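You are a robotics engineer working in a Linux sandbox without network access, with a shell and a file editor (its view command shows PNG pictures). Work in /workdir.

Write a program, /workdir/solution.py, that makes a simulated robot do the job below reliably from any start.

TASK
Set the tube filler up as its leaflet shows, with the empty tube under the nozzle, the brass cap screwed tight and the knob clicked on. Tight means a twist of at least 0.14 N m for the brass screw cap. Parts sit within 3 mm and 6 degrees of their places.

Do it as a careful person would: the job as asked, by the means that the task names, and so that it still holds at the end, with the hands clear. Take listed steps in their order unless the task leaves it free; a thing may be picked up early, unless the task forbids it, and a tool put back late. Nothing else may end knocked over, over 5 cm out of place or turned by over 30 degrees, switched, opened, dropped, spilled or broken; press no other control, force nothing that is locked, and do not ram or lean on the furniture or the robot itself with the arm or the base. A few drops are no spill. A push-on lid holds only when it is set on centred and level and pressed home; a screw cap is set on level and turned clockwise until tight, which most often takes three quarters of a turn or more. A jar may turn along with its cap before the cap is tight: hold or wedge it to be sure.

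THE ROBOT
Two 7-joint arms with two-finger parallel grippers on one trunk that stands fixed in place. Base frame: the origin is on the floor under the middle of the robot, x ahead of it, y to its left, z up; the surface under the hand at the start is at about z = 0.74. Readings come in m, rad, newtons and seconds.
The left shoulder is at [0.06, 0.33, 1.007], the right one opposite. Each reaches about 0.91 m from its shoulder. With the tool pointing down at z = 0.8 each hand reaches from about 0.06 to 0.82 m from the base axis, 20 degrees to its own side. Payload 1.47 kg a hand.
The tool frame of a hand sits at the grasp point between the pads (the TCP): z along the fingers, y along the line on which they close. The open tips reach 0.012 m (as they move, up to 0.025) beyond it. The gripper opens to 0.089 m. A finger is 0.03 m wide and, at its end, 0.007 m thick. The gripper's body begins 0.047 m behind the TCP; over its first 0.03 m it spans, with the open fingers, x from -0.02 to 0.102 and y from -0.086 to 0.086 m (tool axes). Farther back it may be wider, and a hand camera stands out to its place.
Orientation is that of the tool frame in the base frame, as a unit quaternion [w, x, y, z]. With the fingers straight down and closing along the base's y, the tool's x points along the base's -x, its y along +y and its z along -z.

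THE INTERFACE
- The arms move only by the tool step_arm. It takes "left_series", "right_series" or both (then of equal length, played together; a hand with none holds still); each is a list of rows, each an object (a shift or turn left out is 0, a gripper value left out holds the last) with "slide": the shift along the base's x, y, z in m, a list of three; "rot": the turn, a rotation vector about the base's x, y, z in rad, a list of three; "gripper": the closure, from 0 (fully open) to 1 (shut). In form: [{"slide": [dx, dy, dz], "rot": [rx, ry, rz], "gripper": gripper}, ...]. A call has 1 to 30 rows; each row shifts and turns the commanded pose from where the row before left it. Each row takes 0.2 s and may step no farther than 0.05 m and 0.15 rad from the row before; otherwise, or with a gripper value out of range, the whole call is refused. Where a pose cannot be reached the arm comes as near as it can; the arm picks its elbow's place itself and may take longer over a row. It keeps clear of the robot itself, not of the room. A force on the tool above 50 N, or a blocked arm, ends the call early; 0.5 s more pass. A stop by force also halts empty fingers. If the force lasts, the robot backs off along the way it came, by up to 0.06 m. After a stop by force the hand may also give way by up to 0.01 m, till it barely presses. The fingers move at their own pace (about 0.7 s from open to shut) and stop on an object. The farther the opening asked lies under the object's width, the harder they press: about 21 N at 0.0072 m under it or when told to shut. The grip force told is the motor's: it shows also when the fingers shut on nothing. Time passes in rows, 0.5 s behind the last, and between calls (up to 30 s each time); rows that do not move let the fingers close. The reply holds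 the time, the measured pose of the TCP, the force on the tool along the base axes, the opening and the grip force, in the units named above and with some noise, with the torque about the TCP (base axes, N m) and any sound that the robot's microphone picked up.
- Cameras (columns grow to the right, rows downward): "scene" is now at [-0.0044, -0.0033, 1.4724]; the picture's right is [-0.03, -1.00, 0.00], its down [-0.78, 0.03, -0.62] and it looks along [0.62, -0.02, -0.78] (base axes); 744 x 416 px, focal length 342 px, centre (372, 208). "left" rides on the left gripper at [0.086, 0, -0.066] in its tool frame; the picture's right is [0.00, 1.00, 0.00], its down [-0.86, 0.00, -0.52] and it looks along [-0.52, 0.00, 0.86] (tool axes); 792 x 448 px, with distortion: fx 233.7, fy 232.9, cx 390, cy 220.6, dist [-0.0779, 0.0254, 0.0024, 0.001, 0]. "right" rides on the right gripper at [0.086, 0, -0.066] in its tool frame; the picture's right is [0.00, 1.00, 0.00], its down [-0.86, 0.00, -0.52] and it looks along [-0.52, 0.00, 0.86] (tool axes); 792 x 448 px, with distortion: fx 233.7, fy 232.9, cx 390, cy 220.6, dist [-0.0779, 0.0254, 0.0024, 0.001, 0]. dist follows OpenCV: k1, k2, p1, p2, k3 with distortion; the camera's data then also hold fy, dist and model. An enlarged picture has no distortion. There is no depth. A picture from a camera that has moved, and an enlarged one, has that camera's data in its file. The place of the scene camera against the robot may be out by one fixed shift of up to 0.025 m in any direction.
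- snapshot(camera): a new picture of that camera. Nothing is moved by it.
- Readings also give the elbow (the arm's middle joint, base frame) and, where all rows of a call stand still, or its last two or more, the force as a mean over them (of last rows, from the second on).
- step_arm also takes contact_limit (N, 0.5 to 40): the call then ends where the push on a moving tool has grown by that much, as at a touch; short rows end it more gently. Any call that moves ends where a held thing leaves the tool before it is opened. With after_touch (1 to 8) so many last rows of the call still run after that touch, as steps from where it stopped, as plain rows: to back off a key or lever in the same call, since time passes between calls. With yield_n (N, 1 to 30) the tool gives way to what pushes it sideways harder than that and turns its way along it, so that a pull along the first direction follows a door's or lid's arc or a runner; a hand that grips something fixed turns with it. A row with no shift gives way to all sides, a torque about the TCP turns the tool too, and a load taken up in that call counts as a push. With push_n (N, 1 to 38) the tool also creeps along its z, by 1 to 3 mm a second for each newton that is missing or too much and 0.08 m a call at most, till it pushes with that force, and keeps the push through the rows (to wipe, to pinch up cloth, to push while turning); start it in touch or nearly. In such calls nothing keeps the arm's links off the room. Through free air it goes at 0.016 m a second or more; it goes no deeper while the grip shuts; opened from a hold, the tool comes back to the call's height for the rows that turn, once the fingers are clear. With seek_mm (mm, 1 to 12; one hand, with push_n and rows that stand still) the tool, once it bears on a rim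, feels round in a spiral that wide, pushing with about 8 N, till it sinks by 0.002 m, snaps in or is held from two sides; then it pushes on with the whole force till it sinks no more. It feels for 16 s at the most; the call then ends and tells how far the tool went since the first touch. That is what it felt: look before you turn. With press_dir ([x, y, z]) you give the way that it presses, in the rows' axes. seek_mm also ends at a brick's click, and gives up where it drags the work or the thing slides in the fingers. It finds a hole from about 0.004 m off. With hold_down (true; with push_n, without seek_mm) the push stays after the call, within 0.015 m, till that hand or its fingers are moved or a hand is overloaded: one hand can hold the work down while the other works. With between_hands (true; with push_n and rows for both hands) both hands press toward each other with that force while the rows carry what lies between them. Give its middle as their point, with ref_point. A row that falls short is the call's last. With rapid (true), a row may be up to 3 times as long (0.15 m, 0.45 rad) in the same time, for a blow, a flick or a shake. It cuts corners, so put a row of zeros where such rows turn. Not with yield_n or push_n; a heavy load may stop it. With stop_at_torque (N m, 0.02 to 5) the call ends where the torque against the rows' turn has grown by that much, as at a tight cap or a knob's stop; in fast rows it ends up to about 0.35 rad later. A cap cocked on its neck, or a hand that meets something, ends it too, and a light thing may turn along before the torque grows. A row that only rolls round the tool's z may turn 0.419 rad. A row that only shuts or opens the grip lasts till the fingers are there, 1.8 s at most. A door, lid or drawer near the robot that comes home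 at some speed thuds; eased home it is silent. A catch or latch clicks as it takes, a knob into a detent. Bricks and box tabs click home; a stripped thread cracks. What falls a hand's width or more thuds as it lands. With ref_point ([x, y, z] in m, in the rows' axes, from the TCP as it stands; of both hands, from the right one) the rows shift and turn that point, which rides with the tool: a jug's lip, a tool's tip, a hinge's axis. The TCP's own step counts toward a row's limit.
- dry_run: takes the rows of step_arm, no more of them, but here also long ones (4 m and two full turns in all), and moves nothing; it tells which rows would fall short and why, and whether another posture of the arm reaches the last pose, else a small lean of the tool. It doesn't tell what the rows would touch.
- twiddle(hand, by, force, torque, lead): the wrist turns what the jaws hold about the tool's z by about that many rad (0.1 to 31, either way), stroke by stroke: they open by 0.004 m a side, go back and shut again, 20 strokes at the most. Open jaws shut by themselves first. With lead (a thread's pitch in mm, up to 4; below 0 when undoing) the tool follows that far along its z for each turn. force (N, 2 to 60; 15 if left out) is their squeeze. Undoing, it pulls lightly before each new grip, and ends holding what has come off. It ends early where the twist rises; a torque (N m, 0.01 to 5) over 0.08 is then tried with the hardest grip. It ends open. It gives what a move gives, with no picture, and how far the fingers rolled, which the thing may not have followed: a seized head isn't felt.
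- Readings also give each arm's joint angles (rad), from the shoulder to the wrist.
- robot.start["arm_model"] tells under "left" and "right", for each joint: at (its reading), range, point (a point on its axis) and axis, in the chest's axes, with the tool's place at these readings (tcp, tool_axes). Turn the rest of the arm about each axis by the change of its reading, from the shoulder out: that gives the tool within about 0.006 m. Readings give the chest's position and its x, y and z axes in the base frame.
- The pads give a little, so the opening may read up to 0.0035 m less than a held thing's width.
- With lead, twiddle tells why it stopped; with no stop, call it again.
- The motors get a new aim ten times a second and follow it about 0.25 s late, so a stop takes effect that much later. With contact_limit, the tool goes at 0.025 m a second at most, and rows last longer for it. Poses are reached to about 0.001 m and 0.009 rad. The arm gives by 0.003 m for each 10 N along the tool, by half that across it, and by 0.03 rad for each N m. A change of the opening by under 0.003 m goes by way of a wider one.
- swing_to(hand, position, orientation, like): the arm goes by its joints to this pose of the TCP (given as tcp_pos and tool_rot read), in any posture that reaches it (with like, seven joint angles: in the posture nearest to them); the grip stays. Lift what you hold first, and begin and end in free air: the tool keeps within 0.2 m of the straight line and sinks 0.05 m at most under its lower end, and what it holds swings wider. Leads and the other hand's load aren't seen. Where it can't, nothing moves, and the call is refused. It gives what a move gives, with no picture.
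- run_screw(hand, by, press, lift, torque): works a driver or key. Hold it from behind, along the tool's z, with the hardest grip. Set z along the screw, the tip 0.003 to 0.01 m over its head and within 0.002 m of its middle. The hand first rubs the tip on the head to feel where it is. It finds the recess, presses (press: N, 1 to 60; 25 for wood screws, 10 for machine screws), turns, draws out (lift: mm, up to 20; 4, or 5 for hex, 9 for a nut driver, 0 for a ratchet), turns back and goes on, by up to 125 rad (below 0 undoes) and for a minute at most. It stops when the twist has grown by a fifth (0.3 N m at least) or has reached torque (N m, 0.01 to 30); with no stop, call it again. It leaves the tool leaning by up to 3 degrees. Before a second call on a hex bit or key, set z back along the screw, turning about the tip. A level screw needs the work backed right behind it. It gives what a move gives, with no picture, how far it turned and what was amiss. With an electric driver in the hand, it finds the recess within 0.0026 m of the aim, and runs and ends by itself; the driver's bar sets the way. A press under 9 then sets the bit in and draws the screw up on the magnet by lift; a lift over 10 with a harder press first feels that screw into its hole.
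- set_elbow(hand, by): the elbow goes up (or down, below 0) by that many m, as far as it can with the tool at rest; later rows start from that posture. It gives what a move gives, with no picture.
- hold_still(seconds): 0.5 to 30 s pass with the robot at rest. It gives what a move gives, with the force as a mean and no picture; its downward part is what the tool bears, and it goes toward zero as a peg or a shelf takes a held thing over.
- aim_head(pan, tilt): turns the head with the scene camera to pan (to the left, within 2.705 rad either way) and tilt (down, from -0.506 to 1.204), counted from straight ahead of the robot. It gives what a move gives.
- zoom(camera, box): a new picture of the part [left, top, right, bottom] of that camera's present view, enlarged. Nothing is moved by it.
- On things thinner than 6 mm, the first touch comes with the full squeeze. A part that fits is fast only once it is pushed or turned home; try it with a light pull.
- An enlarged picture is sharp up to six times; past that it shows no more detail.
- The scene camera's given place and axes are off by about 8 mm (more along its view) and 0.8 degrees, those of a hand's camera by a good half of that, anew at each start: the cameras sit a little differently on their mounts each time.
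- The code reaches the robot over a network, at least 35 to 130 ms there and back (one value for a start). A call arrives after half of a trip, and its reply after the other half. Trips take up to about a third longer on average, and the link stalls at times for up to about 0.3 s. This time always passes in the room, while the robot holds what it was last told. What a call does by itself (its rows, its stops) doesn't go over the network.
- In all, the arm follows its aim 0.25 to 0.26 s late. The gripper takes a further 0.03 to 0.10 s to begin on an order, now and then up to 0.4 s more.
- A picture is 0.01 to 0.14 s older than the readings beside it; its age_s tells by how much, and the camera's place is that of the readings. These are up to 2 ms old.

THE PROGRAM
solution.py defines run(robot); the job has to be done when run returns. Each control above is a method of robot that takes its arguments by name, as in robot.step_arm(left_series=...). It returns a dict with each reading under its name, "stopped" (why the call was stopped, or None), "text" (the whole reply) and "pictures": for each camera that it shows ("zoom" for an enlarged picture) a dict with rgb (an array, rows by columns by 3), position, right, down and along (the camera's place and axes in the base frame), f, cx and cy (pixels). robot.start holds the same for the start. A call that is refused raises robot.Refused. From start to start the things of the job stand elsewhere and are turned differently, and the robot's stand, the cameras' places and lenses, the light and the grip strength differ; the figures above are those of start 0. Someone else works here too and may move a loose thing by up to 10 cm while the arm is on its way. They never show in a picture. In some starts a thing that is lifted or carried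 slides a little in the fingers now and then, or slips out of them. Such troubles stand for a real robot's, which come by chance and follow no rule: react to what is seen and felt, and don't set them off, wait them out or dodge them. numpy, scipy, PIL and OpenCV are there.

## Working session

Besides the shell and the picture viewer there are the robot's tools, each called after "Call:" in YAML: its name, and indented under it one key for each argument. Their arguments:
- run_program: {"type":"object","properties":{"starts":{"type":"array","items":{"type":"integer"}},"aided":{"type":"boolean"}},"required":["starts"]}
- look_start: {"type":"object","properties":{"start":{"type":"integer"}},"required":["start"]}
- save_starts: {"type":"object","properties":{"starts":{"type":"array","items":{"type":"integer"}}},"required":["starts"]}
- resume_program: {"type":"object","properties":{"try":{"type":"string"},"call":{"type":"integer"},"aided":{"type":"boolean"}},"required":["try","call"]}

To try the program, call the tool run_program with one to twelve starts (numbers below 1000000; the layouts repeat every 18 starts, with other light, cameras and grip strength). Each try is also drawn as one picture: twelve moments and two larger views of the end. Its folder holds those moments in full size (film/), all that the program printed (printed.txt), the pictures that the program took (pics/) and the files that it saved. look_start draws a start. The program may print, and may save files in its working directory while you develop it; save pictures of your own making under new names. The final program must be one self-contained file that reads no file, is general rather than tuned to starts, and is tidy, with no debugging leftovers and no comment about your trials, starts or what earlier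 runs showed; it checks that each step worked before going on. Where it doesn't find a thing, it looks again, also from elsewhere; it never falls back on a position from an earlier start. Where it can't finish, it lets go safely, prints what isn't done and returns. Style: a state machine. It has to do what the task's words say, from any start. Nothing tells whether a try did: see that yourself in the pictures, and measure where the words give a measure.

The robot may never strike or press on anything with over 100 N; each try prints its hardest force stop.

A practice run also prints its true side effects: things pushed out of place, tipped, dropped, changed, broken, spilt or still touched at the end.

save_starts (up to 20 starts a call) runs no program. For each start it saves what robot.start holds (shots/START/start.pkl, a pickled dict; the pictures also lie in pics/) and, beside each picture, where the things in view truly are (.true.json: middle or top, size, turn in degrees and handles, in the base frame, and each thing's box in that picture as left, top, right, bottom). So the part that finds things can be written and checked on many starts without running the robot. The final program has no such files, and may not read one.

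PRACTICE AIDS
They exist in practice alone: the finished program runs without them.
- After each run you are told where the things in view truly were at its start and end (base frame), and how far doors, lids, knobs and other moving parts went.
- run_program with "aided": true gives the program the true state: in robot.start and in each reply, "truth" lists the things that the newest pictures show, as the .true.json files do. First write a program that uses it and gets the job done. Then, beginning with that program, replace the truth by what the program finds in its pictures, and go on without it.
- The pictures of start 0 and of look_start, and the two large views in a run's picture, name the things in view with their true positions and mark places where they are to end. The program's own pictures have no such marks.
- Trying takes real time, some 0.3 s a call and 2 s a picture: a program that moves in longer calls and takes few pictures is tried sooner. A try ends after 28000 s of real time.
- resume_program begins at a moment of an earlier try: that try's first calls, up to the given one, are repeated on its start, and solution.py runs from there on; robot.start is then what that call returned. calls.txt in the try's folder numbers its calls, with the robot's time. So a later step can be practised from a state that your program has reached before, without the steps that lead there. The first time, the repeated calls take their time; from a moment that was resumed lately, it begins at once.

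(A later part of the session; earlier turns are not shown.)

View /tmp/m.png

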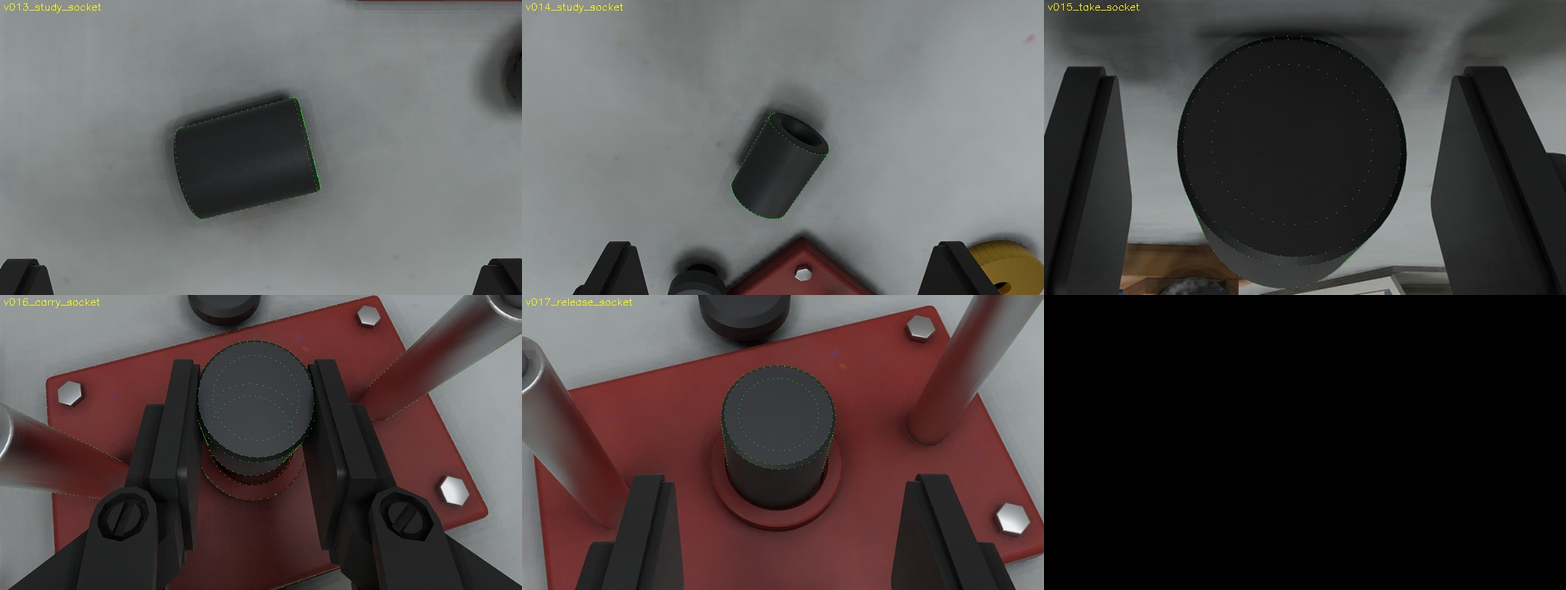

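```bash
cd /workdir; ls; ls dev; wc -l src/*; cat build.sh; cat src/a_head.py
```

```text
build.sh
dev
mont.py
pics
runs
shots
solution.py
src
start0
base.py
cal0.npy
drops.py
e1.py
e10.py
e2.py
e3.py
e4.py
e5.py
e6.py
e7.py
e8.py
e9.py
mounts.pkl
plan_test.py
resume.txt
src_014
src_016
src_019
src_024
src_old
stats.py
tools.py
trace.py
vis.py
  330 src/a_head.py
  291 src/b_vision.py
  250 src/c_motion.py
  387 src/d_plan.py
  763 src/e_job.py
 2021 total
#!/bin/bash
cd /workdir; cat src/[a-z]_*.py "$@" > solution.py; python3 -c "import ast;ast.parse(open('solution.py').read())"
"""Sets the tube filler up as its leaflet shows.

The order is: socket, tube, yoke, nozzle, barrel, piston, screw cap, knob. Things are found by
matching their outlines to the edges in the pictures, and the cameras are calibrated on the
filler's base. A state machine (Job) takes each part from finding it to checking it in its place.
A pose is a pair (position, rotation matrix) in the base frame; shapes are given in mm.
"""
from collections import Counter
from dataclasses import dataclass, field
from functools import lru_cache
from itertools import product

import cv2
import numpy as np
from scipy import ndimage
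from scipy.spatial import cKDTree
from scipy.spatial.transform import Rotation

MM = 1e-3
UP = np.array([0.0, 0.0, 1.0])
TABLE_Z = 0.74
WORK_AREA = (0.22, 0.90), (-0.50, 0.56)
MAPPED_WIDTH = 0.62
SIDE = {"left": 1, "right": -1}
WRIST = 0.247
FULL_GAP = 0.089
HOVER = 16 * MM
SQUEEZE = 9 * MM
CAP_TORQUE = 0.22
THREAD_PITCH_MM = 2.0


# ---------------------------------------------------------------- geometry

def turn(vector):
    return cv2.Rodrigues(np.asarray(vector, float))[0]


def spin(angle):
    return turn(UP * angle)


def rotvec(matrix):
    return Rotation.from_matrix(matrix).as_rotvec()


def unit(v):
    v = np.asarray(v, float)
    return v / (np.linalg.norm(v, axis=-1, keepdims=True) + 1e-12)


def length(v):
    return float(np.linalg.norm(v))


def ramp(x, zero, one):
    return np.clip((x - zero) / (one - zero), 0, 1)


def compose(a, b):
    return a[0] + a[1] @ b[0], a[1] @ b[1]


def invert(a):
    return -a[1].T @ a[0], a[1].T


def shifted(pose, by):
    return pose[0] + by, pose[1]


def between(a, b, t):
    return a[0] + (b[0] - a[0]) * t, a[1] @ turn(rotvec(a[1].T @ b[1]) * t)


def placed(points, pose):
    return points @ pose[1].T + pose[0]


def angle_between(a, b):
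    return float(np.arccos(np.clip(a @ b, -1, 1)))


def tilt_of(pose):
    return angle_between(pose[1][:, 2], UP)


def yaw_of(matrix):
    return float(np.arctan2(matrix[1, 0], matrix[0, 0]))


def wrap(angle):
    return (angle + np.pi) % (2 * np.pi) - np.pi


DOWN = np.diag([-1.0, 1.0, -1.0])
HAND_CAMERA = np.array([0.086, 0.0, -0.066]), turn([0, -0.5463, 0]) @ spin(np.pi / 2)


class Lathe:
    """A turned solid: its outline (r, z) from the foot up, and further circles on its faces.

    The outline's corners listed in faint show no usable edge."""

    def __init__(self, outline, marks=(), at=(0, 0), faint=()):
        self.r, self.z = np.array(outline, float).T * MM
        self.z = self.z + np.arange(len(self.z)) * 1e-9
        self.circles = np.array([c for i, c in enumerate(outline) if i not in faint] + list(marks)) * MM
        self.at = np.array([at[0], at[1], 0]) * MM
        self.low = self.at + (-self.r.max(), -self.r.max(), self.z[0])
        self.high = self.at + (self.r.max(), self.r.max(), self.z[-1])

    def inside(self, points, grow):
        p = points - self.at
        radii = [np.interp(p[..., 2] + s * grow, self.z, self.r, left=-1, right=-1) for s in (1, -1)]
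        radius = np.minimum(*radii) if grow < 0 else np.maximum(*radii)
        return np.hypot(p[..., 0], p[..., 1]) < radius + grow

    def edges(self, eye, n):
        """Points and tangents of the circles, and of the contour as seen from eye."""
        eye = eye - self.at
        a = np.arange(n) * 2 * np.pi / n
        ring = np.c_[np.cos(a), np.sin(a), 0 * a]
        points, tangents, valid = [], [], []
        for r, z in self.circles:
            every = 1 if r > 8 * MM else 2
            points.append(r * ring[::every] + UP * z)
            tangents.append(np.cross(UP, ring[::every]))
            valid.append(np.ones(len(points[-1]), bool))
        for r0, z0, r1, z1 in zip(self.r, self.z, self.r[1:], self.z[1:]):
            count = int(min(z1 - z0, 0.06) / 0.1 * n)
            c = (r0 + (r1 - r0) / (z1 - z0) * (eye[2] - z0)) / max(np.hypot(eye[0], eye[1]), 1e-6)
            for s in (1, -1) if count else ():
                b = np.arctan2(eye[1], eye[0]) + s * np.arccos(np.clip(c, -1, 1))
                p0, p1 = (np.array([r * np.cos(b), r * np.sin(b), z]) for r, z in ((r0, z0), (r1, z1)))
                points.append(p0 + (np.arange(count)[:, None] + 0.5) / count * (p1 - p0))
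                tangents.append(np.tile(unit(p1 - p0), (count, 1)))
                valid.append(np.full(count, abs(c) < 1))
        return np.vstack(points) + self.at, np.vstack(tangents), np.concatenate(valid)

    def skin(self):
        """Points all over the surface, a few mm apart."""
        r, z = np.r_[0, self.r, 0], np.r_[self.z[0], self.z, self.z[-1]]
        rings = []
        for i in range(len(r) - 1):
            for t in np.arange(0, 1, 4 * MM / max(np.hypot(r[i + 1] - r[i], z[i + 1] - z[i]), 4 * MM)):
                radius = r[i] + t * (r[i + 1] - r[i])
                a = np.linspace(0, 2 * np.pi, int(radius * 1800) + 1, endpoint=False)
                rings.append(np.c_[radius * np.cos(a), radius * np.sin(a), 0 * a + z[i] + t * (z[i + 1] - z[i])])
        return np.vstack(rings) + self.at


class Block:
    """A box between two corners, with circles (x, y, r) on its top."""

    def __init__(self, low, high, marks=(), foot_shows=True):
        self.low, self.high = np.minimum(low, high) * MM, np.maximum(low, high) * MM
        self.marks = np.array(marks, float).reshape(-1, 3) * MM
        self.levels = (self.high[2], self.low[2]) if foot_shows else (self.high[2],)
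        self.corners = np.array(list(product(*zip(self.low, self.high))))

    def inside(self, points, grow):
        return np.all((points > self.low - grow) & (points < self.high + grow), axis=-1)

    def distance(self, points):
        d = np.maximum(self.low - points, points - self.high)
        return np.linalg.norm(np.maximum(d, 0), axis=-1) + np.minimum(d.max(axis=-1), 0)

    def edges(self, eye, n):
        points, tangents = [], []
        t = np.linspace(0.06, 0.94, n // 2)
        for z in self.levels:
            for i in (0, 1):
                for side in (self.low, self.high):
                    p = np.full((len(t), 3), z)
                    p[:, i] = self.low[i] + t * (self.high[i] - self.low[i])
                    p[:, 1 - i] = side[1 - i]
                    points.append(p)
                    tangents.append(np.tile(np.eye(3)[i], (len(t), 1)))
        a = np.arange(n // 2) * 4 * np.pi / n
        for x, y, r in self.marks:
            points.append(np.c_[x + r * np.cos(a), y + r * np.sin(a), self.high[2] + 0 * a])
            tangents.append(np.c_[-np.sin(a), np.cos(a), 0 * a])
        points = np.vstack(points)
        return points, np.vstack(tangents), np.ones(len(points), bool)

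    def skin(self):
        axes = [np.linspace(a, b, int((b - a) / (4 * MM)) + 2) for a, b in zip(self.low, self.high)]
        points = np.stack(np.meshgrid(*axes), -1).reshape(-1, 3)
        return points[~self.inside(points, -1e-6)]


def edges(solids, pose, eye, n):
    p, R = pose
    points, tangents, valid = (np.concatenate(x) for x in zip(*(s.edges((eye - p) @ R, n) for s in solids)))
    return points @ R.T + p, tangents @ R.T, valid


SIGHT_STEPS = np.r_[np.arange(0.5, 8, 0.5), np.arange(8, 260, 3.0)] * MM


def hidden(points, eye, solids, pose, grow):
    """Which points lie behind these solids, as seen from eye."""
    p, R = pose
    points, eye = (points - p) @ R, (eye - p) @ R
    toward, far = unit(eye - points), np.linalg.norm(eye - points, axis=1, keepdims=True)
    out = np.zeros(len(points), bool)
    for solid in solids:
        aside = np.linalg.norm(np.cross((solid.low + solid.high) / 2 - points, toward), axis=1)
        near = ~out & (aside < length(solid.high - solid.low) / 2 + MM)
        rays = points[near, None] + toward[near, None] * np.minimum(SIGHT_STEPS, far[near] - 0.005)[..., None]
        out[near] = solid.inside(rays, grow).any(axis=1)
    return out


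def finger_reach(gap):
    """How far the finger tips lie beyond the TCP at this opening."""
    return float(np.interp(gap / MM, [10, 32, 46, 56, 70, 89], [25.1, 24.7, 23.4, 22.0, 18.8, 12.0])) * MM


@lru_cache(maxsize=64)
def fingers(gap):
    """The two fingers with their links, in the tool frame."""
    y, tip = gap / 2 / MM, finger_reach(gap) / MM
    return [Block((-x, s * y0, tip - z0), (x, s * y1, tip - z1)) for s in (1, -1) for x, y0, y1, z0, z1 in (
        (15, y, y + 7, 7, 0), (15, y, y + 13, 42, 7), (10, y, y + 22, 56, 40), (8, y, y + 43, 92, 52))]


HAND_BODY = [Block((-22, -50, -100), (22, 50, -47)), Block((-36, -50, -160), (36, 50, -100)),
             Block((-42, -42, -300), (42, 42, -160)), Block((-56, -18, -135), (-22, 18, -82))]
CAMERA_BODY = [Block((70, -16, -108), (118, 16, -60)), Block((25, -8, -140), (90, 8, -85))]


# ---------------------------------------------------------------- the kit

@dataclass(eq=False)
class Thing:
    """A shape, with z up from its foot. For the parts to be fitted, in mm and degrees:

    width: across the grip; grip: height of the point that the fingers pinch;
    bites: how far the finger tips may reach past that point;
    entry, seat: height of the foot above the base's foot where it can first touch, and when home;
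    ledge: the least height above its seat at which it can hang on an edge;
    rests: the tilts at which it lies steadily on the bench;
    coloured: the heights between which it shows its colour."""
    name: str
    colour: str
    solids: list
    width: float = 0
    grip: float = 0
    bites: tuple = ()
    entry: float = 0
    seat: float = 0
    ledge: float = 0
    rests: tuple = (0,)
    coloured: tuple = (0, np.inf)
    skin: np.ndarray = field(init=False)
    core: np.ndarray = field(init=False)

    def __post_init__(self):
        for size in ("width", "grip", "bites", "entry", "seat", "ledge", "coloured"):
            setattr(self, size, np.multiply(getattr(self, size), MM))
        self.rests = np.radians(self.rests)
        self.skin = np.vstack([s.skin() for s in self.solids])
        self.box = Block(self.skin.min(0) / MM, self.skin.max(0) / MM)
        self.height = float(self.skin[:, 2].max())
        self.radius = float(np.linalg.norm(self.skin[:, :2], axis=1).max())
        self.round = isinstance(self.solids[0], Lathe)
        points = np.random.default_rng(0).uniform(self.skin.min(0), self.skin.max(0), (4000, 3))
        points = points[(points[:, 2] > self.coloured[0]) & (points[:, 2] < self.coloured[1])]
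        self.core = points[self.solids[0].inside(points, -1.5 * MM)][:24]

    def middle(self, pose):
        return placed(UP * self.height / 2, pose)

    def lowest(self, pose):
        return float(placed(self.skin, pose)[:, 2].min())

    def holds(self, points, pose, grow):
        """Which of the points lie inside the thing."""
        points = placed(points, invert(pose))
        return np.any([solid.inside(points, grow) for solid in self.solids], axis=0)

    def upended(self, pose):
        return compose(pose, (UP * self.height, turn([np.pi, 0, 0])))

    def resting(self, R, level):
        """The pose with this rotation that rests on a level, with the middle over x = y = 0."""
        return UP * (level - (self.skin @ R[2]).min()) - R[:, 2] * (1, 1, 0) * self.height / 2, R

    def stances(self, level, tilts):
        """The resting poses at these tilts, turned every way that makes a difference."""
        turns = [(tilt, yaw) for tilt in tilts for yaw in (
            np.arange(0, 2 * np.pi if self is RACK else np.pi, 0.1) if not self.round
            else np.arange(0, 2 * np.pi, np.pi / 12) if np.sin(tilt) > 0.1 else [0])]
        return [self.resting(spin(yaw) @ turn([0, tilt, 0]), level) for tilt, yaw in turns]


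POSTS = [Lathe([(7, 12), (7, 108), (4, 108), (4, 119), (3, 120)], at=(0, y), faint=(0, 2, 3)) for y in (55, -55)]
BASE = Thing("base", "red", [Block((-49.8, -79.8, 0), (49.8, 79.8, 11.7), foot_shows=False),
                             Lathe([(21.7, 12), (21.7, 20)], [(16.7, 20)], faint=(0,)), *POSTS])
RACK = Thing("rack", "wood", [Block((-21.8, -57.8, 0), (21.8, 57.8, 33.6), [(0, -28, 12.8), (0, 32, 11)])])
BATTENS = Thing("battens", "wood", [Block((-28, 32, 0), (28, 40, 12)), Block((-28, -40, 0), (28, -32, 12)),
                                    Block((-5, -32, 0), (5, 32, 4))])
SOCKET = Thing("tube socket", "black", [Lathe([(15, 0), (16, 1), (16, 40.8), (15, 42)], [(11.1, 42)], faint=(0,))],
               width=32, grip=29, bites=(11, 6, 2), entry=20, seat=14, ledge=5.6, rests=(0, 90, 180))
TUBE = Thing("empty tube", "pale", [Lathe(
    [(7.2, 0), (7.2, 11), (6, 12), (10, 15.7), (10, 82)], [(10, 32.7), (10, 58.1), (10, 68.8)], faint=(1, 2))],
    width=20, grip=62, bites=(13, 5, 0), entry=56, seat=19, ledge=20, rests=(90,), coloured=(17, 57))
YOKE = Thing("yoke", "red", [Block((-24, -68, 0), (24, 68, 8), [(0, 55, 4.5), (0, -55, 4.5), (0, 0, 12.5)])],
             width=48, grip=4, bites=(10, 2.4), entry=120, seat=108, ledge=6)
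NOZZLE = Thing("brass nozzle", "brass", [Lathe(
    [(3, 0), (4.5, 14), (12, 18.5), (12, 26), (26, 26), (26, 32), (19.65, 32), (19.65, 39.3), (18.3, 40.6)],
    faint=(1, 3))], width=52, grip=29, bites=(10, 5, 2), entry=116, seat=90, ledge=7, rests=(48.5, 90, 180))
BARREL = Thing("steel barrel", "pale", [Lathe([(23, 0), (23, 62)], [(20.4, 62), (20.4, 0)])],
               width=46, grip=36, bites=(12, 5), entry=131, seat=122, ledge=7, rests=(0, 90, 180))
PISTON = Thing("piston", "pale", [Lathe(
    [(18.6, 0), (19.6, 1), (19.6, 13), (18.6, 14), (6, 14), (6, 81), (4.8, 82)], faint=(0, 3))],
    width=12, grip=70, bites=(13, 5, 0), entry=184, seat=130.7, ledge=30, rests=(0, 101.3))
CAP = Thing("brass screw cap", "brass", [Lathe(
    [(27.8, 0), (27.8, 13.8), (26.9, 14.9)], [(6.4, 14.9), (23.5, 0)], faint=(1,))],
    width=56, grip=7.5, bites=(5, 2), entry=213, seat=178.7, ledge=5.3, rests=(0, 90, 180))
KNOB = Thing("palm knob", "black", [Lathe(
    [(11, 0), (11, 7.2), (18, 12), (18, 20.9), (15, 24)], [(6.2, 0)], faint=(1,))],
    width=36, grip=16.5, bites=(11, 4.5), entry=213, seat=201, ledge=5, rests=(0, 59.7, 90, 180))
PARTS = [SOCKET, TUBE, YOKE, NOZZLE, BARREL, PISTON, CAP, KNOB]
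TUBE_IN_RACK = np.array([0, 32, 4]) * MM, np.eye(3)
YOKE_STAND = 12 * MM
CAP_TIGHT = 174.6 * MM
THREAD_RIDGES = 52 * MM, 60.5 * MM, 2.5 * MM
```

```bash
cd /workdir; cat src/b_vision.py
```

```text
# ---------------------------------------------------------------- seeing

def disc(size):
    return cv2.getStructuringElement(cv2.MORPH_ELLIPSE, (size, size))


class View:
    """An enlarged picture with its camera's pose. mount corrects that pose (shift and turn)."""

    def __init__(self, picture, pose, mount, blockers=()):
        self.rgb = picture["rgb"]
        self.f = picture["f"]
        self.centre = np.array([picture["cx"], picture["cy"]]) - 0.5
        self.given = pose
        self.blockers = list(blockers)
        self.cache = {}
        self.remount(mount)

    def remount(self, mount):
        self.eye, self.R = compose(self.given, (mount[:3], turn(mount[3:])))

    def project(self, points):
        v = (points - self.eye) @ self.R
        return v[..., :2] / np.maximum(v[..., 2:], 1e-3) * self.f + self.centre

    def on_plane(self, uv, z):
        rays = np.c_[(uv - self.centre) / self.f, np.ones(len(uv))] @ self.R.T
        return self.eye + rays * (z - self.eye[2]) / np.minimum(rays[:, 2:], -1e-3)

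    def pixel_size(self, point):
        return max(float((point - self.eye) @ self.R[:, 2]), 0.02) / self.f

    def shows(self, uv):
        h, w = self.rgb.shape[:2]
        return np.all((uv > 3) & (uv < (w - 4, h - 4)), axis=-1)

    def blocked(self, points, blockers=()):
        """Which points are out of the picture, or behind the hand or these (solids, pose)."""
        out = ~self.shows(self.project(points))
        for solids, pose in self.blockers + list(blockers):
            if not out.all():
                out[~out] = hidden(points[~out], self.eye, solids, pose, 0.7 * MM)
        return out

    def normals(self, points, tangents):
        uv = self.project(points)
        t = unit(self.project(points + tangents * 1e-4) - uv)
        return uv, np.stack([-t[..., 1], t[..., 0]], -1)

    @staticmethod
    def sample(image, uv):
        uv = uv.astype(np.float32)
        return cv2.remap(image, uv[..., 0], uv[..., 1], cv2.INTER_LINEAR)

    def gradient(self):
        if "gradient" not in self.cache:
            image = cv2.GaussianBlur(np.log(self.rgb.astype(np.float32) + 40), (0, 0), 1.0)
            self.cache["gradient"] = [cv2.Sobel(image, cv2.CV_32F, d, 1 - d, ksize=1, scale=1.25) for d in (1, 0)]
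        return self.cache["gradient"]

    def grain(self, blur):
        """For each pixel, the direction of the edge nearby as (cos, sin) of twice its angle."""
        if blur not in self.cache:
            gx, gy = self.gradient()
            xx, yy, xy = ((a * b).mean(-1) for a, b in ((gx, gx), (gy, gy), (gx, gy)))
            floor = 0.03 ** 2 + 4 * float(np.percentile(xx + yy, 30))
            tensor = np.dstack([xx - yy, 2 * xy]) / (xx + yy + floor)[..., None]
            self.cache[blur] = cv2.GaussianBlur(tensor.astype(np.float32), (0, 0), blur)
        return self.cache[blur]

    def colour(self, name):
        """For each pixel, how well it fits the named colour (0 to 1)."""
        if name not in self.cache:
            r, g, b = np.moveaxis(cv2.GaussianBlur(self.rgb.astype(np.float32) + 6, (0, 0), 1.0), -1, 0)
            light = (r + g + b) / np.percentile(r + g + b, 80)
            warm, ruddy, green = np.log(r / b), np.log(r * b / g ** 2), np.log(g ** 2 / (r * b))
            grey = ramp(warm, 0.45, 0.25) * ramp(warm, -0.7, -0.5) * ramp(green, 0.35, 0.2)
            maps = {"red": ramp(warm, 0.2, 0.4) * ramp(ruddy, 0.2, 0.4),
                    "brass": ramp(warm, 0.5, 0.8) * ramp(green, 0.1, 0.3),
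                    "wood": ramp(warm, 0.2, 0.35) * ramp(ruddy, 0.3, 0.15) * ramp(green, 0.5, 0.3),
                    "black": ramp(light, 0.72, 0.55) * grey,
                    "pale": ramp(light, 0.25, 0.4) * np.maximum(grey, 0.6 * ramp(warm, -0.5, -0.3)),
                    "bench": np.maximum(ramp(light, 0.45, 0.55) * grey, ramp(green, 0.2, 0.3) * ramp(warm, 0.1, 0))}
            self.cache.update({k: v.astype(np.float32) for k, v in maps.items()})
        return self.cache[name]

    def near_edges(self, pixels):
        """For each pixel, whether there is an edge within so many pixels."""
        if "calm" not in self.cache:
            calm = np.linalg.norm(self.grain(1.0), axis=-1) < 0.25
            self.cache["calm"] = cv2.distanceTransform(calm.astype(np.uint8), cv2.DIST_L2, 3)
        return (self.cache["calm"] < pixels).astype(np.float32)

    def changed_since(self, earlier):
        """For each pixel, whether it looks different in an earlier picture of the same framing."""
        if "changed" not in self.cache:
            now, then = (cv2.GaussianBlur(np.log(v.rgb.astype(np.float32) + 40), (0, 0), 1.5) for v in (self, earlier))
            differs = np.abs(now - then - np.median(now - then, axis=(0, 1))).max(-1) > 0.08
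            self.cache["changed"] = cv2.dilate(differs.astype(np.uint8), disc(7))
        return self.cache["changed"]

    def covered_by(self, things):
        """For each pixel, whether it lies on or next to one of these (thing, pose)."""
        mask = np.zeros(self.rgb.shape[:2], np.uint8)
        for thing, pose in things:
            cv2.fillConvexPoly(mask, cv2.convexHull(self.project(placed(thing.skin, pose)).astype(np.int32)), 1)
        return cv2.dilate(mask, disc(15))

    def nearest_edges(self, uv, normal, reach):
        """For each point, the edge across its normal that lies near and is clear; and its weight."""
        s = np.arange(-np.ceil(reach) - 1, np.ceil(reach) + 1.1, 0.5)
        gx, gy = (self.sample(g, uv[:, None] + normal[:, None] * s[:, None]) for g in self.gradient())
        g = np.sqrt(((gx * normal[:, :1, None] + gy * normal[:, 1:, None]) ** 2).mean(-1))
        peak = (g[:, 1:-1] >= g[:, :-2]) & (g[:, 1:-1] > g[:, 2:])
        k = (peak * np.minimum(g[:, 1:-1], 0.25) * np.exp(-1.5 * (s[1:-1] / reach) ** 2)).argmax(1) + 1
        i = np.arange(len(k))
        a, b, c = g[i, k - 1], g[i, k], g[i, k + 1]
        offset = s[k] + 0.25 * np.clip((a - c) / np.minimum(a - 2 * b + c, -1e-9), -1, 1)
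        return uv + normal * offset[:, None], ramp(b, 0.02, 0.12) * peak[i, k - 1]


def outline(view, thing, pose, n, blockers=()):
    """The thing's edge points and tangents, and which of them the view shows."""
    points, tangents, seen = edges(thing.solids, pose, view.eye, n)
    seen &= ~hidden(points, view.eye, thing.solids, pose, -0.15 * MM)
    seen[seen] = ~view.blocked(points[seen], blockers)
    return points, tangents, seen


def fit(scene, x, spread, reaches):
    """Adjusts x until the outlines lie on the pictures' edges.

    scene(x) lists (view, thing, pose, blockers); spread is how far each x may be off;
    reaches are the search widths in pixels, one for each round."""
    x, spread = np.array(x, float), np.array(spread, float)
    first = x.copy()
    for reach in reaches:
        matches = []
        for view, thing, pose, blockers in scene(x):
            points, tangents, seen = outline(view, thing, pose, 48, blockers)
            uv, normal = view.normals(points[seen], tangents[seen])
            matches.append((seen, normal, *(view.nearest_edges(uv, normal, reach) if len(uv) else (uv, uv[:, 0]))))

        def misses(y):
            return np.concatenate([
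                ((view.project(edges(thing.solids, pose, view.eye, 48)[0][seen]) - target) * normal).sum(1)
                for (view, thing, pose, _), (seen, normal, target, _) in zip(scene(y), matches)])

        miss = misses(x)
        slope = np.stack([(misses(x + 1e-3 * spread * e) - miss) / 1e-3 for e in np.eye(len(x))], 1)
        clear = np.concatenate([m[3] for m in matches])
        step = np.zeros(len(x))
        for _ in range(6):
            w = 0.2 * clear / (1 + ((miss + slope @ step) / (0.45 * reach)) ** 2) ** 2
            step = -np.linalg.solve(slope.T @ (slope * w[:, None]) + np.eye(len(x)),
                                    slope.T @ (w * miss) + (x - first) / spread)
        x = x + step * spread
    return x


def agreement(view, points, tangents, shifts, blur):
    """For each shift and each edge point, how well (-1 to 1) the picture shows that edge."""
    normal = view.normals(points, tangents)[1]
    wanted = np.c_[normal[:, 0] ** 2 - normal[:, 1] ** 2, 2 * normal[:, 0] * normal[:, 1]]
    return (view.sample(view.grain(blur), view.project(points + shifts[:, None])) * wanted).sum(-1)


def scores(view, thing, pose, shifts, grid, blockers=()):
    """How well (0 to 1) the picture fits the thing at pose, shifted by each of shifts (grid apart)."""
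    points, tangents, facing = edges(thing.solids, pose, view.eye, 32)
    facing &= ~hidden(points, view.eye, thing.solids, pose, -0.15 * MM)
    seen = np.flatnonzero(facing)[~view.blocked(points[facing], blockers)]
    core = placed(thing.core, pose)
    core = core[~view.blocked(core, blockers)]
    if len(seen) < 12 or len(core) < 1:
        return np.zeros(len(shifts))
    blur = float(np.clip(round(0.7 * grid / view.pixel_size(pose[0])) / 2, 0.5, 8))
    edge = agreement(view, points[seen], tangents[seen], shifts, blur).mean(1)
    tint = view.sample(view.colour(thing.colour), view.project(core + shifts[:, None])).mean(1)
    return edge * tint * ramp(len(seen) / facing.sum(), 0.05, 0.45)


def score(view, thing, pose, blockers=()):
    return float(scores(view, thing, pose, np.zeros((1, 3)), 0, blockers)[0])


def evidence(view, thing, pose, blockers=()):
    """The edges that are there less those that are not: tells apart poses of the same silhouette."""
    points, tangents, seen = outline(view, thing, pose, 48, blockers)
    if not seen.any():
        return 0.0
    return float((agreement(view, points[seen], tangents[seen], np.zeros((1, 3)), 0.5) - 0.3).sum())


def thread_shows(view, pose, blockers=()):
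    """How strongly the ridges of the barrel's thread show at its top end."""
    low, high, pitch = THREAD_RIDGES
    z = np.linspace(low, high, 60)
    eye = placed(view.eye, invert(pose))
    a = np.arctan2(eye[1], eye[0]) + np.linspace(-0.7, 0.7, 15)
    points = placed(BARREL.radius * np.c_[np.cos(a), np.sin(a), 0 * a][:, None] + UP * z[:, None], pose)
    points = points[~view.blocked(points[:, 30], blockers)]
    if np.hypot(eye[0], eye[1]) < 2 * BARREL.radius or len(points) < 3:
        return 0.0
    shade = view.sample(np.log(view.rgb.mean(-1, dtype=np.float32) + 40), view.project(points)).mean(0)
    ripple = (shade - np.polyval(np.polyfit(z, shade, 2), z)) * np.hanning(len(z))
    return float(abs(np.mean(ripple * np.exp(2j * np.pi * z / pitch))))


def lattice(x_range, y_range, grid):
    x, y = np.meshgrid(*(np.arange(a, b + 1e-9, grid) for a, b in (x_range, y_range)))
    return np.c_[x.ravel(), y.ravel(), np.zeros(x.size)]


def around(point, by):
    return (point[0] - by, point[0] + by), (point[1] - by, point[1] + by)


def settle(views, thing, pose, spread, span, blockers=(), axes=np.eye(3)):
    """The pose nearby that fits the views best. spread: for the shifts along and the turns about the axes."""
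    free = np.flatnonzero(spread)
    pivot = thing.middle(pose)

    def moved(x):
        d = np.zeros(6)
        d[free] = x
        R = turn(axes @ d[3:])
        return pivot + axes @ d[:3] + R @ (pose[0] - pivot), R @ pose[1]

    wide = max(span / views[0].pixel_size(pivot), 3)
    reaches = np.r_[np.geomspace(wide, 2, 3 + int(np.log2(wide))), 1.5]
    return moved(fit(lambda x: [(view, thing, moved(x), blockers) for view in views], np.zeros(len(free)),
                     np.array(spread)[free], reaches))


def search(view, thing, stances, area, keep=3, grid=3 * MM, blockers=()):
    """The best (score, pose) for the thing anywhere in area; stances are poses at x = y = 0."""
    cells = lattice(*area, grid)
    middles = cells + thing.middle(stances[0])
    busy = view.near_edges(1.2 * thing.radius / view.pixel_size(middles.mean(0)))
    cells = cells[np.concatenate([view.sample(busy, view.project(some[:, None]))[:, 0] > 0.5
                                  for some in np.array_split(middles, len(cells) // 30000 + 1)])]
    if not len(cells):
        return []
    tile = 0.15 * length(view.eye - middles.mean(0))
    hits = []
    for stance in stances:
        core = placed(thing.core[:6], stance)
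        tint = np.concatenate([view.sample(view.colour(thing.colour), view.project(core + some[:, None])).mean(1)
                               for some in np.array_split(cells, len(cells) // 30000 + 1)])
        likely = cells[tint > 0.35]
        tiles = np.floor((likely[:, :2] - cells[:, :2].min(0)) / tile) @ (1, 1000)
        for t in np.unique(tiles):
            group = likely[tiles == t]
            middle = group.mean(0)
            s = scores(view, thing, shifted(stance, middle), group - middle, grid)
            for _ in range(2):
                best = group[s.argmax()]
                hits.append((s.max(), shifted(stance, best)))
                s[np.linalg.norm(group - best, axis=1) < 0.02] = -1
    found, tried = [], []
    for rough, pose in sorted(hits, key=lambda h: -h[0]):
        if len(tried) >= 2 * keep + 2 or rough < 0.08:
            break
        if all(length(pose[0] - p) > 0.008 or length(pose[1][:, 2] - R[:, 2]) > 0.4 for p, R in tried):
            tried.append(pose)
            fine = lattice(*around((0, 0), grid), grid / 4)
            pose = shifted(pose, fine[scores(view, thing, pose, fine, grid / 4, blockers).argmax()])
            turns = not thing.round or abs(pose[1][2, 2]) < 0.99
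            pose = settle([view], thing, pose, [2 * MM, 2 * MM, 0, 0, 0, 0.1 * turns], (1 + 2 * turns) * MM, blockers)
            found.append((score(view, thing, pose, blockers), pose))
    return sorted(found, key=lambda h: -h[0])[:keep]


def clutter(view, where, least=0):
    """Points on whatever stands on the bench besides the known things, taken to be low at its rim.

    What covers fewer pixels than least is left out."""
    unknown = 1 - view.covered_by(where.items())
    taken = (np.linalg.norm(view.grain(0.5), axis=-1) > 0.45) | (view.colour("bench") < 0.1)
    taken = cv2.morphologyEx(taken.astype(np.uint8) * unknown, cv2.MORPH_CLOSE, disc(23)) * unknown
    _, blob, stats, _ = cv2.connectedComponentsWithStats(cv2.morphologyEx(taken, cv2.MORPH_OPEN, disc(15)))
    taken = (blob > 0) & (stats[blob, cv2.CC_STAT_AREA] > least)
    step = 0.012
    points = np.stack(np.mgrid[0.3:1.1:step, -MAPPED_WIDTH:MAPPED_WIDTH:step, TABLE_Z:TABLE_Z + 0.26:step], -1)
    uv = np.clip(np.round(view.project(points)).astype(int), 0, np.array(taken.shape[::-1]) - 1)
    solid = np.logical_and.accumulate(taken[uv[..., 1], uv[..., 0]], axis=2)
    inward = ndimage.distance_transform_edt(solid[..., 0]) * step
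    solid &= solid[..., 2:3] & (points[..., 2] - TABLE_Z < 0.05 + 1.6 * inward[..., None])
    return points[solid & ~ndimage.binary_erosion(solid, border_value=1)]
```

```bash
cd /workdir; cat src/c_motion.py
```

```text
# ---------------------------------------------------------------- moving

STEP, TURN_STEP = 0.03, 0.11


class Trouble(Exception):
    """A step did not go as planned."""


class Kinematics:
    """The joints of one arm, to tell which poses it reaches with its elbow up."""

    def __init__(self, model, chest):
        self.at, self.range = np.array(model["at"]), np.array(model["range"])
        self.points = placed(np.array(model["point"]), chest)
        self.axes = unit(model["axis"]) @ chest[1].T
        axes = Rotation.from_matrix(np.array(model["tool_axes"]).T).as_matrix()
        self.tool = compose(chest, (np.array(model["tcp"]), axes))
        self.shoulder = self.points[0]

    def chain(self, q):
        """The tool's pose, and each joint's place and axis."""
        pose, points, axes = (np.zeros(3), np.eye(3)), [], []
        for point, axis, angle in zip(self.points, self.axes, q - self.at):
            R = turn(axis * angle)
            points.append(pose[0] + pose[1] @ point)
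            axes.append(pose[1] @ axis)
            pose = compose(pose, (point - R @ point, R))
        return compose(pose, self.tool), np.array(points), np.array(axes)

    def forearm(self, q):
        """Points along the forearm; none where there are no joint angles."""
        return () if q is None else np.linspace(*self.chain(q)[1][[5, 3]], 5)[:4]

    def solve_near(self, pose, q, free=(0, 1, 2, 3, 4, 5, 6)):
        """Joint angles near q for this tool pose, with the elbow not stretched; or None."""
        if length(pose[0] - WRIST * pose[1][:, 2] - self.shoulder) > 0.74:
            return None
        q, free = q.copy(), list(free)
        for _ in range(30):
            (p, R), points, axes = self.chain(q)
            miss = np.r_[pose[0] - p, 0.3 * rotvec(pose[1] @ R.T)]
            if length(miss) < 2e-4:
                return q if q[3] > 0.6 else None
            J = np.c_[np.cross(axes, p - points), 0.3 * axes][free].T
            step = J.T @ np.linalg.solve(J @ J.T + 2e-4 * np.eye(6), miss)
            q[free] += step * min(1, 0.5 / np.abs(step).max())
        return None

    def solve(self, pose):
        """Joint angles for this tool pose, well within their ranges and not across the chest; or None."""
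        out = pose[0] - 0.17 * pose[1][:, 2] - self.shoulder
        bearing = np.arctan2(out[1], out[0])
        if bearing * np.sign(self.shoulder[1]) < -1.1:
            return None
        q = np.array([self.axes[0, 2] * bearing, 0.3, 0, 1.5, 0, 1.2, 0])
        (_, R), _, axes = self.chain(q)
        x, y, z, w = Rotation.from_matrix(R.T @ pose[1]).as_quat()
        q[6] = np.sign(axes[6] @ R[:, 2]) * wrap(2 * np.arctan2(z, w))
        q = self.solve_near(pose, q, free=(0, 1, 3, 4, 5, 6))
        if q is None:
            return None
        q[[4, 6]] = wrap(q[[4, 6]])
        inside = np.all((q > self.range[:, 0] + 0.25) & (q < self.range[:, 1] - 0.25))
        return q if inside and q[3] > 0.65 and q[5] > 0.25 else None


def line(a, b):
    """A straight path: it gives the tool's pose for t from 0 to 1."""
    return lambda t: between(a, b, t)


def strides(poses, step, turn_step):
    """How many steps it is from each pose to the next."""
    return [1e-9 + max(length(b[0] - a[0]) / step, length(rotvec(b[1] @ a[1].T)) / turn_step)
            for a, b in zip(poses, poses[1:])]


def paces(path, step, turn_step):
    """Into how many even steps a path has to be cut."""
    return int(np.ceil(8 * max(strides([path(t) for t in np.linspace(0, 1, 9)], step, turn_step))))


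def stations(path):
    """Poses along a path, close enough together to check the room on it."""
    return [path(t) for t in np.linspace(0, 1, paces(path, 0.02, 0.2) + 1)]


def through(poses):
    """A path through these poses at an even pace."""
    marks = np.cumsum([0] + strides(poses, STEP, TURN_STEP))

    def path(t):
        at = np.interp(t * marks[-1], marks, np.arange(len(poses)))
        i = min(int(at), len(poses) - 2)
        return between(poses[i], poses[i + 1], at - i)

    return path


class Body:
    """The robot's arms and cameras, with the latest readings."""

    def __init__(self, robot):
        self.robot = robot
        self.readings = robot.start
        chest = np.array(robot.start["chest position"]), np.array(robot.start["chest axes"]).T
        self.arms = {hand: Kinematics(robot.start["arm_model"][hand], chest) for hand in SIDE}
        self.lenses = dict(robot.start["pictures"])
        self.mounts = {camera: np.zeros(6) for camera in self.lenses}
        self.carried = {}
        self.heard = ""
        self.settled = False

    def call(self, name, **arguments):
        try:
            reply = getattr(self.robot, name)(**arguments)
        except self.robot.Refused as reason:
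            raise Trouble(f"{name} was refused: {reason}") from None
        if "left_tcp_pos" in reply:
            self.readings = reply
            self.heard += str(reply.get("heard", ""))
            self.settled = name == "hold_still"
            for hand, part in list(self.carried.items()):
                if not self.grips(hand, part):
                    del self.carried[hand]
                    raise Trouble(f"the {part.name} slipped out of the {hand} hand")
        return reply

    def rest(self):
        if not self.settled:
            self.call("hold_still", seconds=0.5)

    def pose(self, hand):
        w, x, y, z = self.readings[hand + "_tool_rot"]
        return np.array(self.readings[hand + "_tcp_pos"]), Rotation.from_quat([x, y, z, w]).as_matrix()

    def gap(self, hand):
        return self.readings[hand + "_finger_gap"]

    def grips(self, hand, part):
        return -4.5 * MM < self.gap(hand) - part.width < 3 * MM

    def squeezes(self, hand):
        return self.readings[hand + "_grasp_force"] > 2

    def clicked(self):
        return "snap" in self.heard or "click" in self.heard

    def joints(self, hand):
        return np.array(self.readings[hand + "_joint angles"])

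    def weight(self, hand):
        """What the hand bears, in N."""
        return -self.call("hold_still", seconds=3.0)[hand + "_mean force"][2]

    def rows(self, hand, rows, **options):
        """Plays the rows; returns why they were stopped, or None."""
        for i in range(0, len(rows), 30):
            stopped = self.call("step_arm", **{hand + "_series": rows[i:i + 30]}, **options)["stopped"]
            if stopped:
                return stopped
        return None

    def grip(self, hand, gap):
        self.carried.pop(hand, None)
        self.rows(hand, [{"gripper": float(np.clip(1 - gap / FULL_GAP, 0, 1))}])

    def follow(self, hand, path, step=STEP, **options):
        n = paces(path, step, TURN_STEP)
        t = np.r_[0.3, np.arange(1, n + 1) - 0.15, n] / n if n > 2 else np.arange(1, n + 1) / n
        poses = [self.pose(hand)] + [path(s) for s in t]
        return self.rows(hand, [{"slide": (b[0] - a[0]).tolist(), "rot": rotvec(b[1] @ a[1].T).tolist()}
                                for a, b in zip(poses, poses[1:])], **options)

    def glide(self, hand, goal, step=STEP, **options):
        return self.follow(hand, line(self.pose(hand), goal), step, **options)

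    def feel(self, hand, goal, limit):
        """Goes slowly toward the goal; tells whether a touch of this force came first."""
        return "force" in (self.glide(hand, goal, 0.004, contact_limit=limit) or "")

    def miss(self, hand, goal):
        p, R = self.pose(hand)
        return max(length(goal[0] - p), 0.08 * length(rotvec(goal[1] @ R.T)))

    def move(self, hand, goal):
        """Glides through free air to the goal, and makes sure of being there."""
        for _ in range(4):
            if self.miss(hand, goal) < 4 * MM:
                return
            self.expect_free(hand, self.glide(hand, goal))
        raise Trouble(f"the {hand} hand does not reach its aim")

    def travel(self, hand, paths, room):
        """Follows the paths; by feel where they leave little room."""
        caution = {"contact_limit": 4} if room < 0.012 else {}
        for path in paths:
            if self.miss(hand, path(1)) > 2 * MM:
                self.expect_free(hand, self.follow(hand, path, **caution))
                if self.miss(hand, path(1)) > 0.03:
                    raise Trouble(f"the {hand} hand fell short on its way")
                self.move(hand, path(1))

    @staticmethod
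    def expect_free(hand, stopped):
        if stopped and "held thing" not in stopped:
            raise Trouble(f"the {hand} hand was {stopped}")

    def swing(self, hand, goal):
        """Goes to the goal by the joints, which brings the arm into its elbow-up posture."""
        x, y, z, w = Rotation.from_matrix(goal[1]).as_quat()
        self.call("swing_to", hand=hand, position=goal[0].tolist(), orientation=[w, x, y, z],
                  like=self.arms[hand].solve(goal).tolist())
        self.move(hand, goal)

    def aim_head(self, pan, tilt):
        self.call("aim_head", pan=pan, tilt=tilt)
        self.rest()
        self.lenses["scene"] = self.call("snapshot", camera="scene")["pictures"]["scene"]

    def camera_pose(self, camera, picture):
        if camera in SIDE:
            return compose(self.pose(camera), HAND_CAMERA)
        axes = np.array([picture[k] for k in ("right", "down", "along")]).T
        return np.array(picture["position"]), Rotation.from_matrix(axes).as_matrix()

    def framing(self, camera, points, margin):
        """The part of the camera's view that takes in these points, with a margin round them."""
        lens = self.lenses[camera]
        size = np.array(lens["rgb"].shape[1::-1])
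        points = np.vstack([np.asarray(points) + margin * np.array(d) for d in product((-1, 1), (-1, 1), (0,))])
        uv = View(lens, self.camera_pose(camera, lens), self.mounts[camera]).project(points)
        low, high = np.clip(uv.min(0), 0, size), np.clip(uv.max(0), 0, size)
        half = size * max(((high - low) / size).max(), 1 / 6) / 2
        middle = np.clip((low + high) / 2, half, size - half)
        return np.round(np.r_[middle - half, middle + half]).astype(int).tolist()

    def look(self, camera, points, margin=0.0):
        """An enlarged picture of these points."""
        if camera in SIDE:
            self.rest()
        return self.zoom(camera, self.framing(camera, points, margin))

    def zoom(self, camera, box):
        picture = self.call("zoom", camera=camera, box=box)["pictures"]["zoom"]
        blockers = [(fingers(self.gap(camera)) + HAND_BODY, self.pose(camera))] if camera in SIDE else []
        return View(picture, self.camera_pose(camera, picture), self.mounts[camera], blockers)
```

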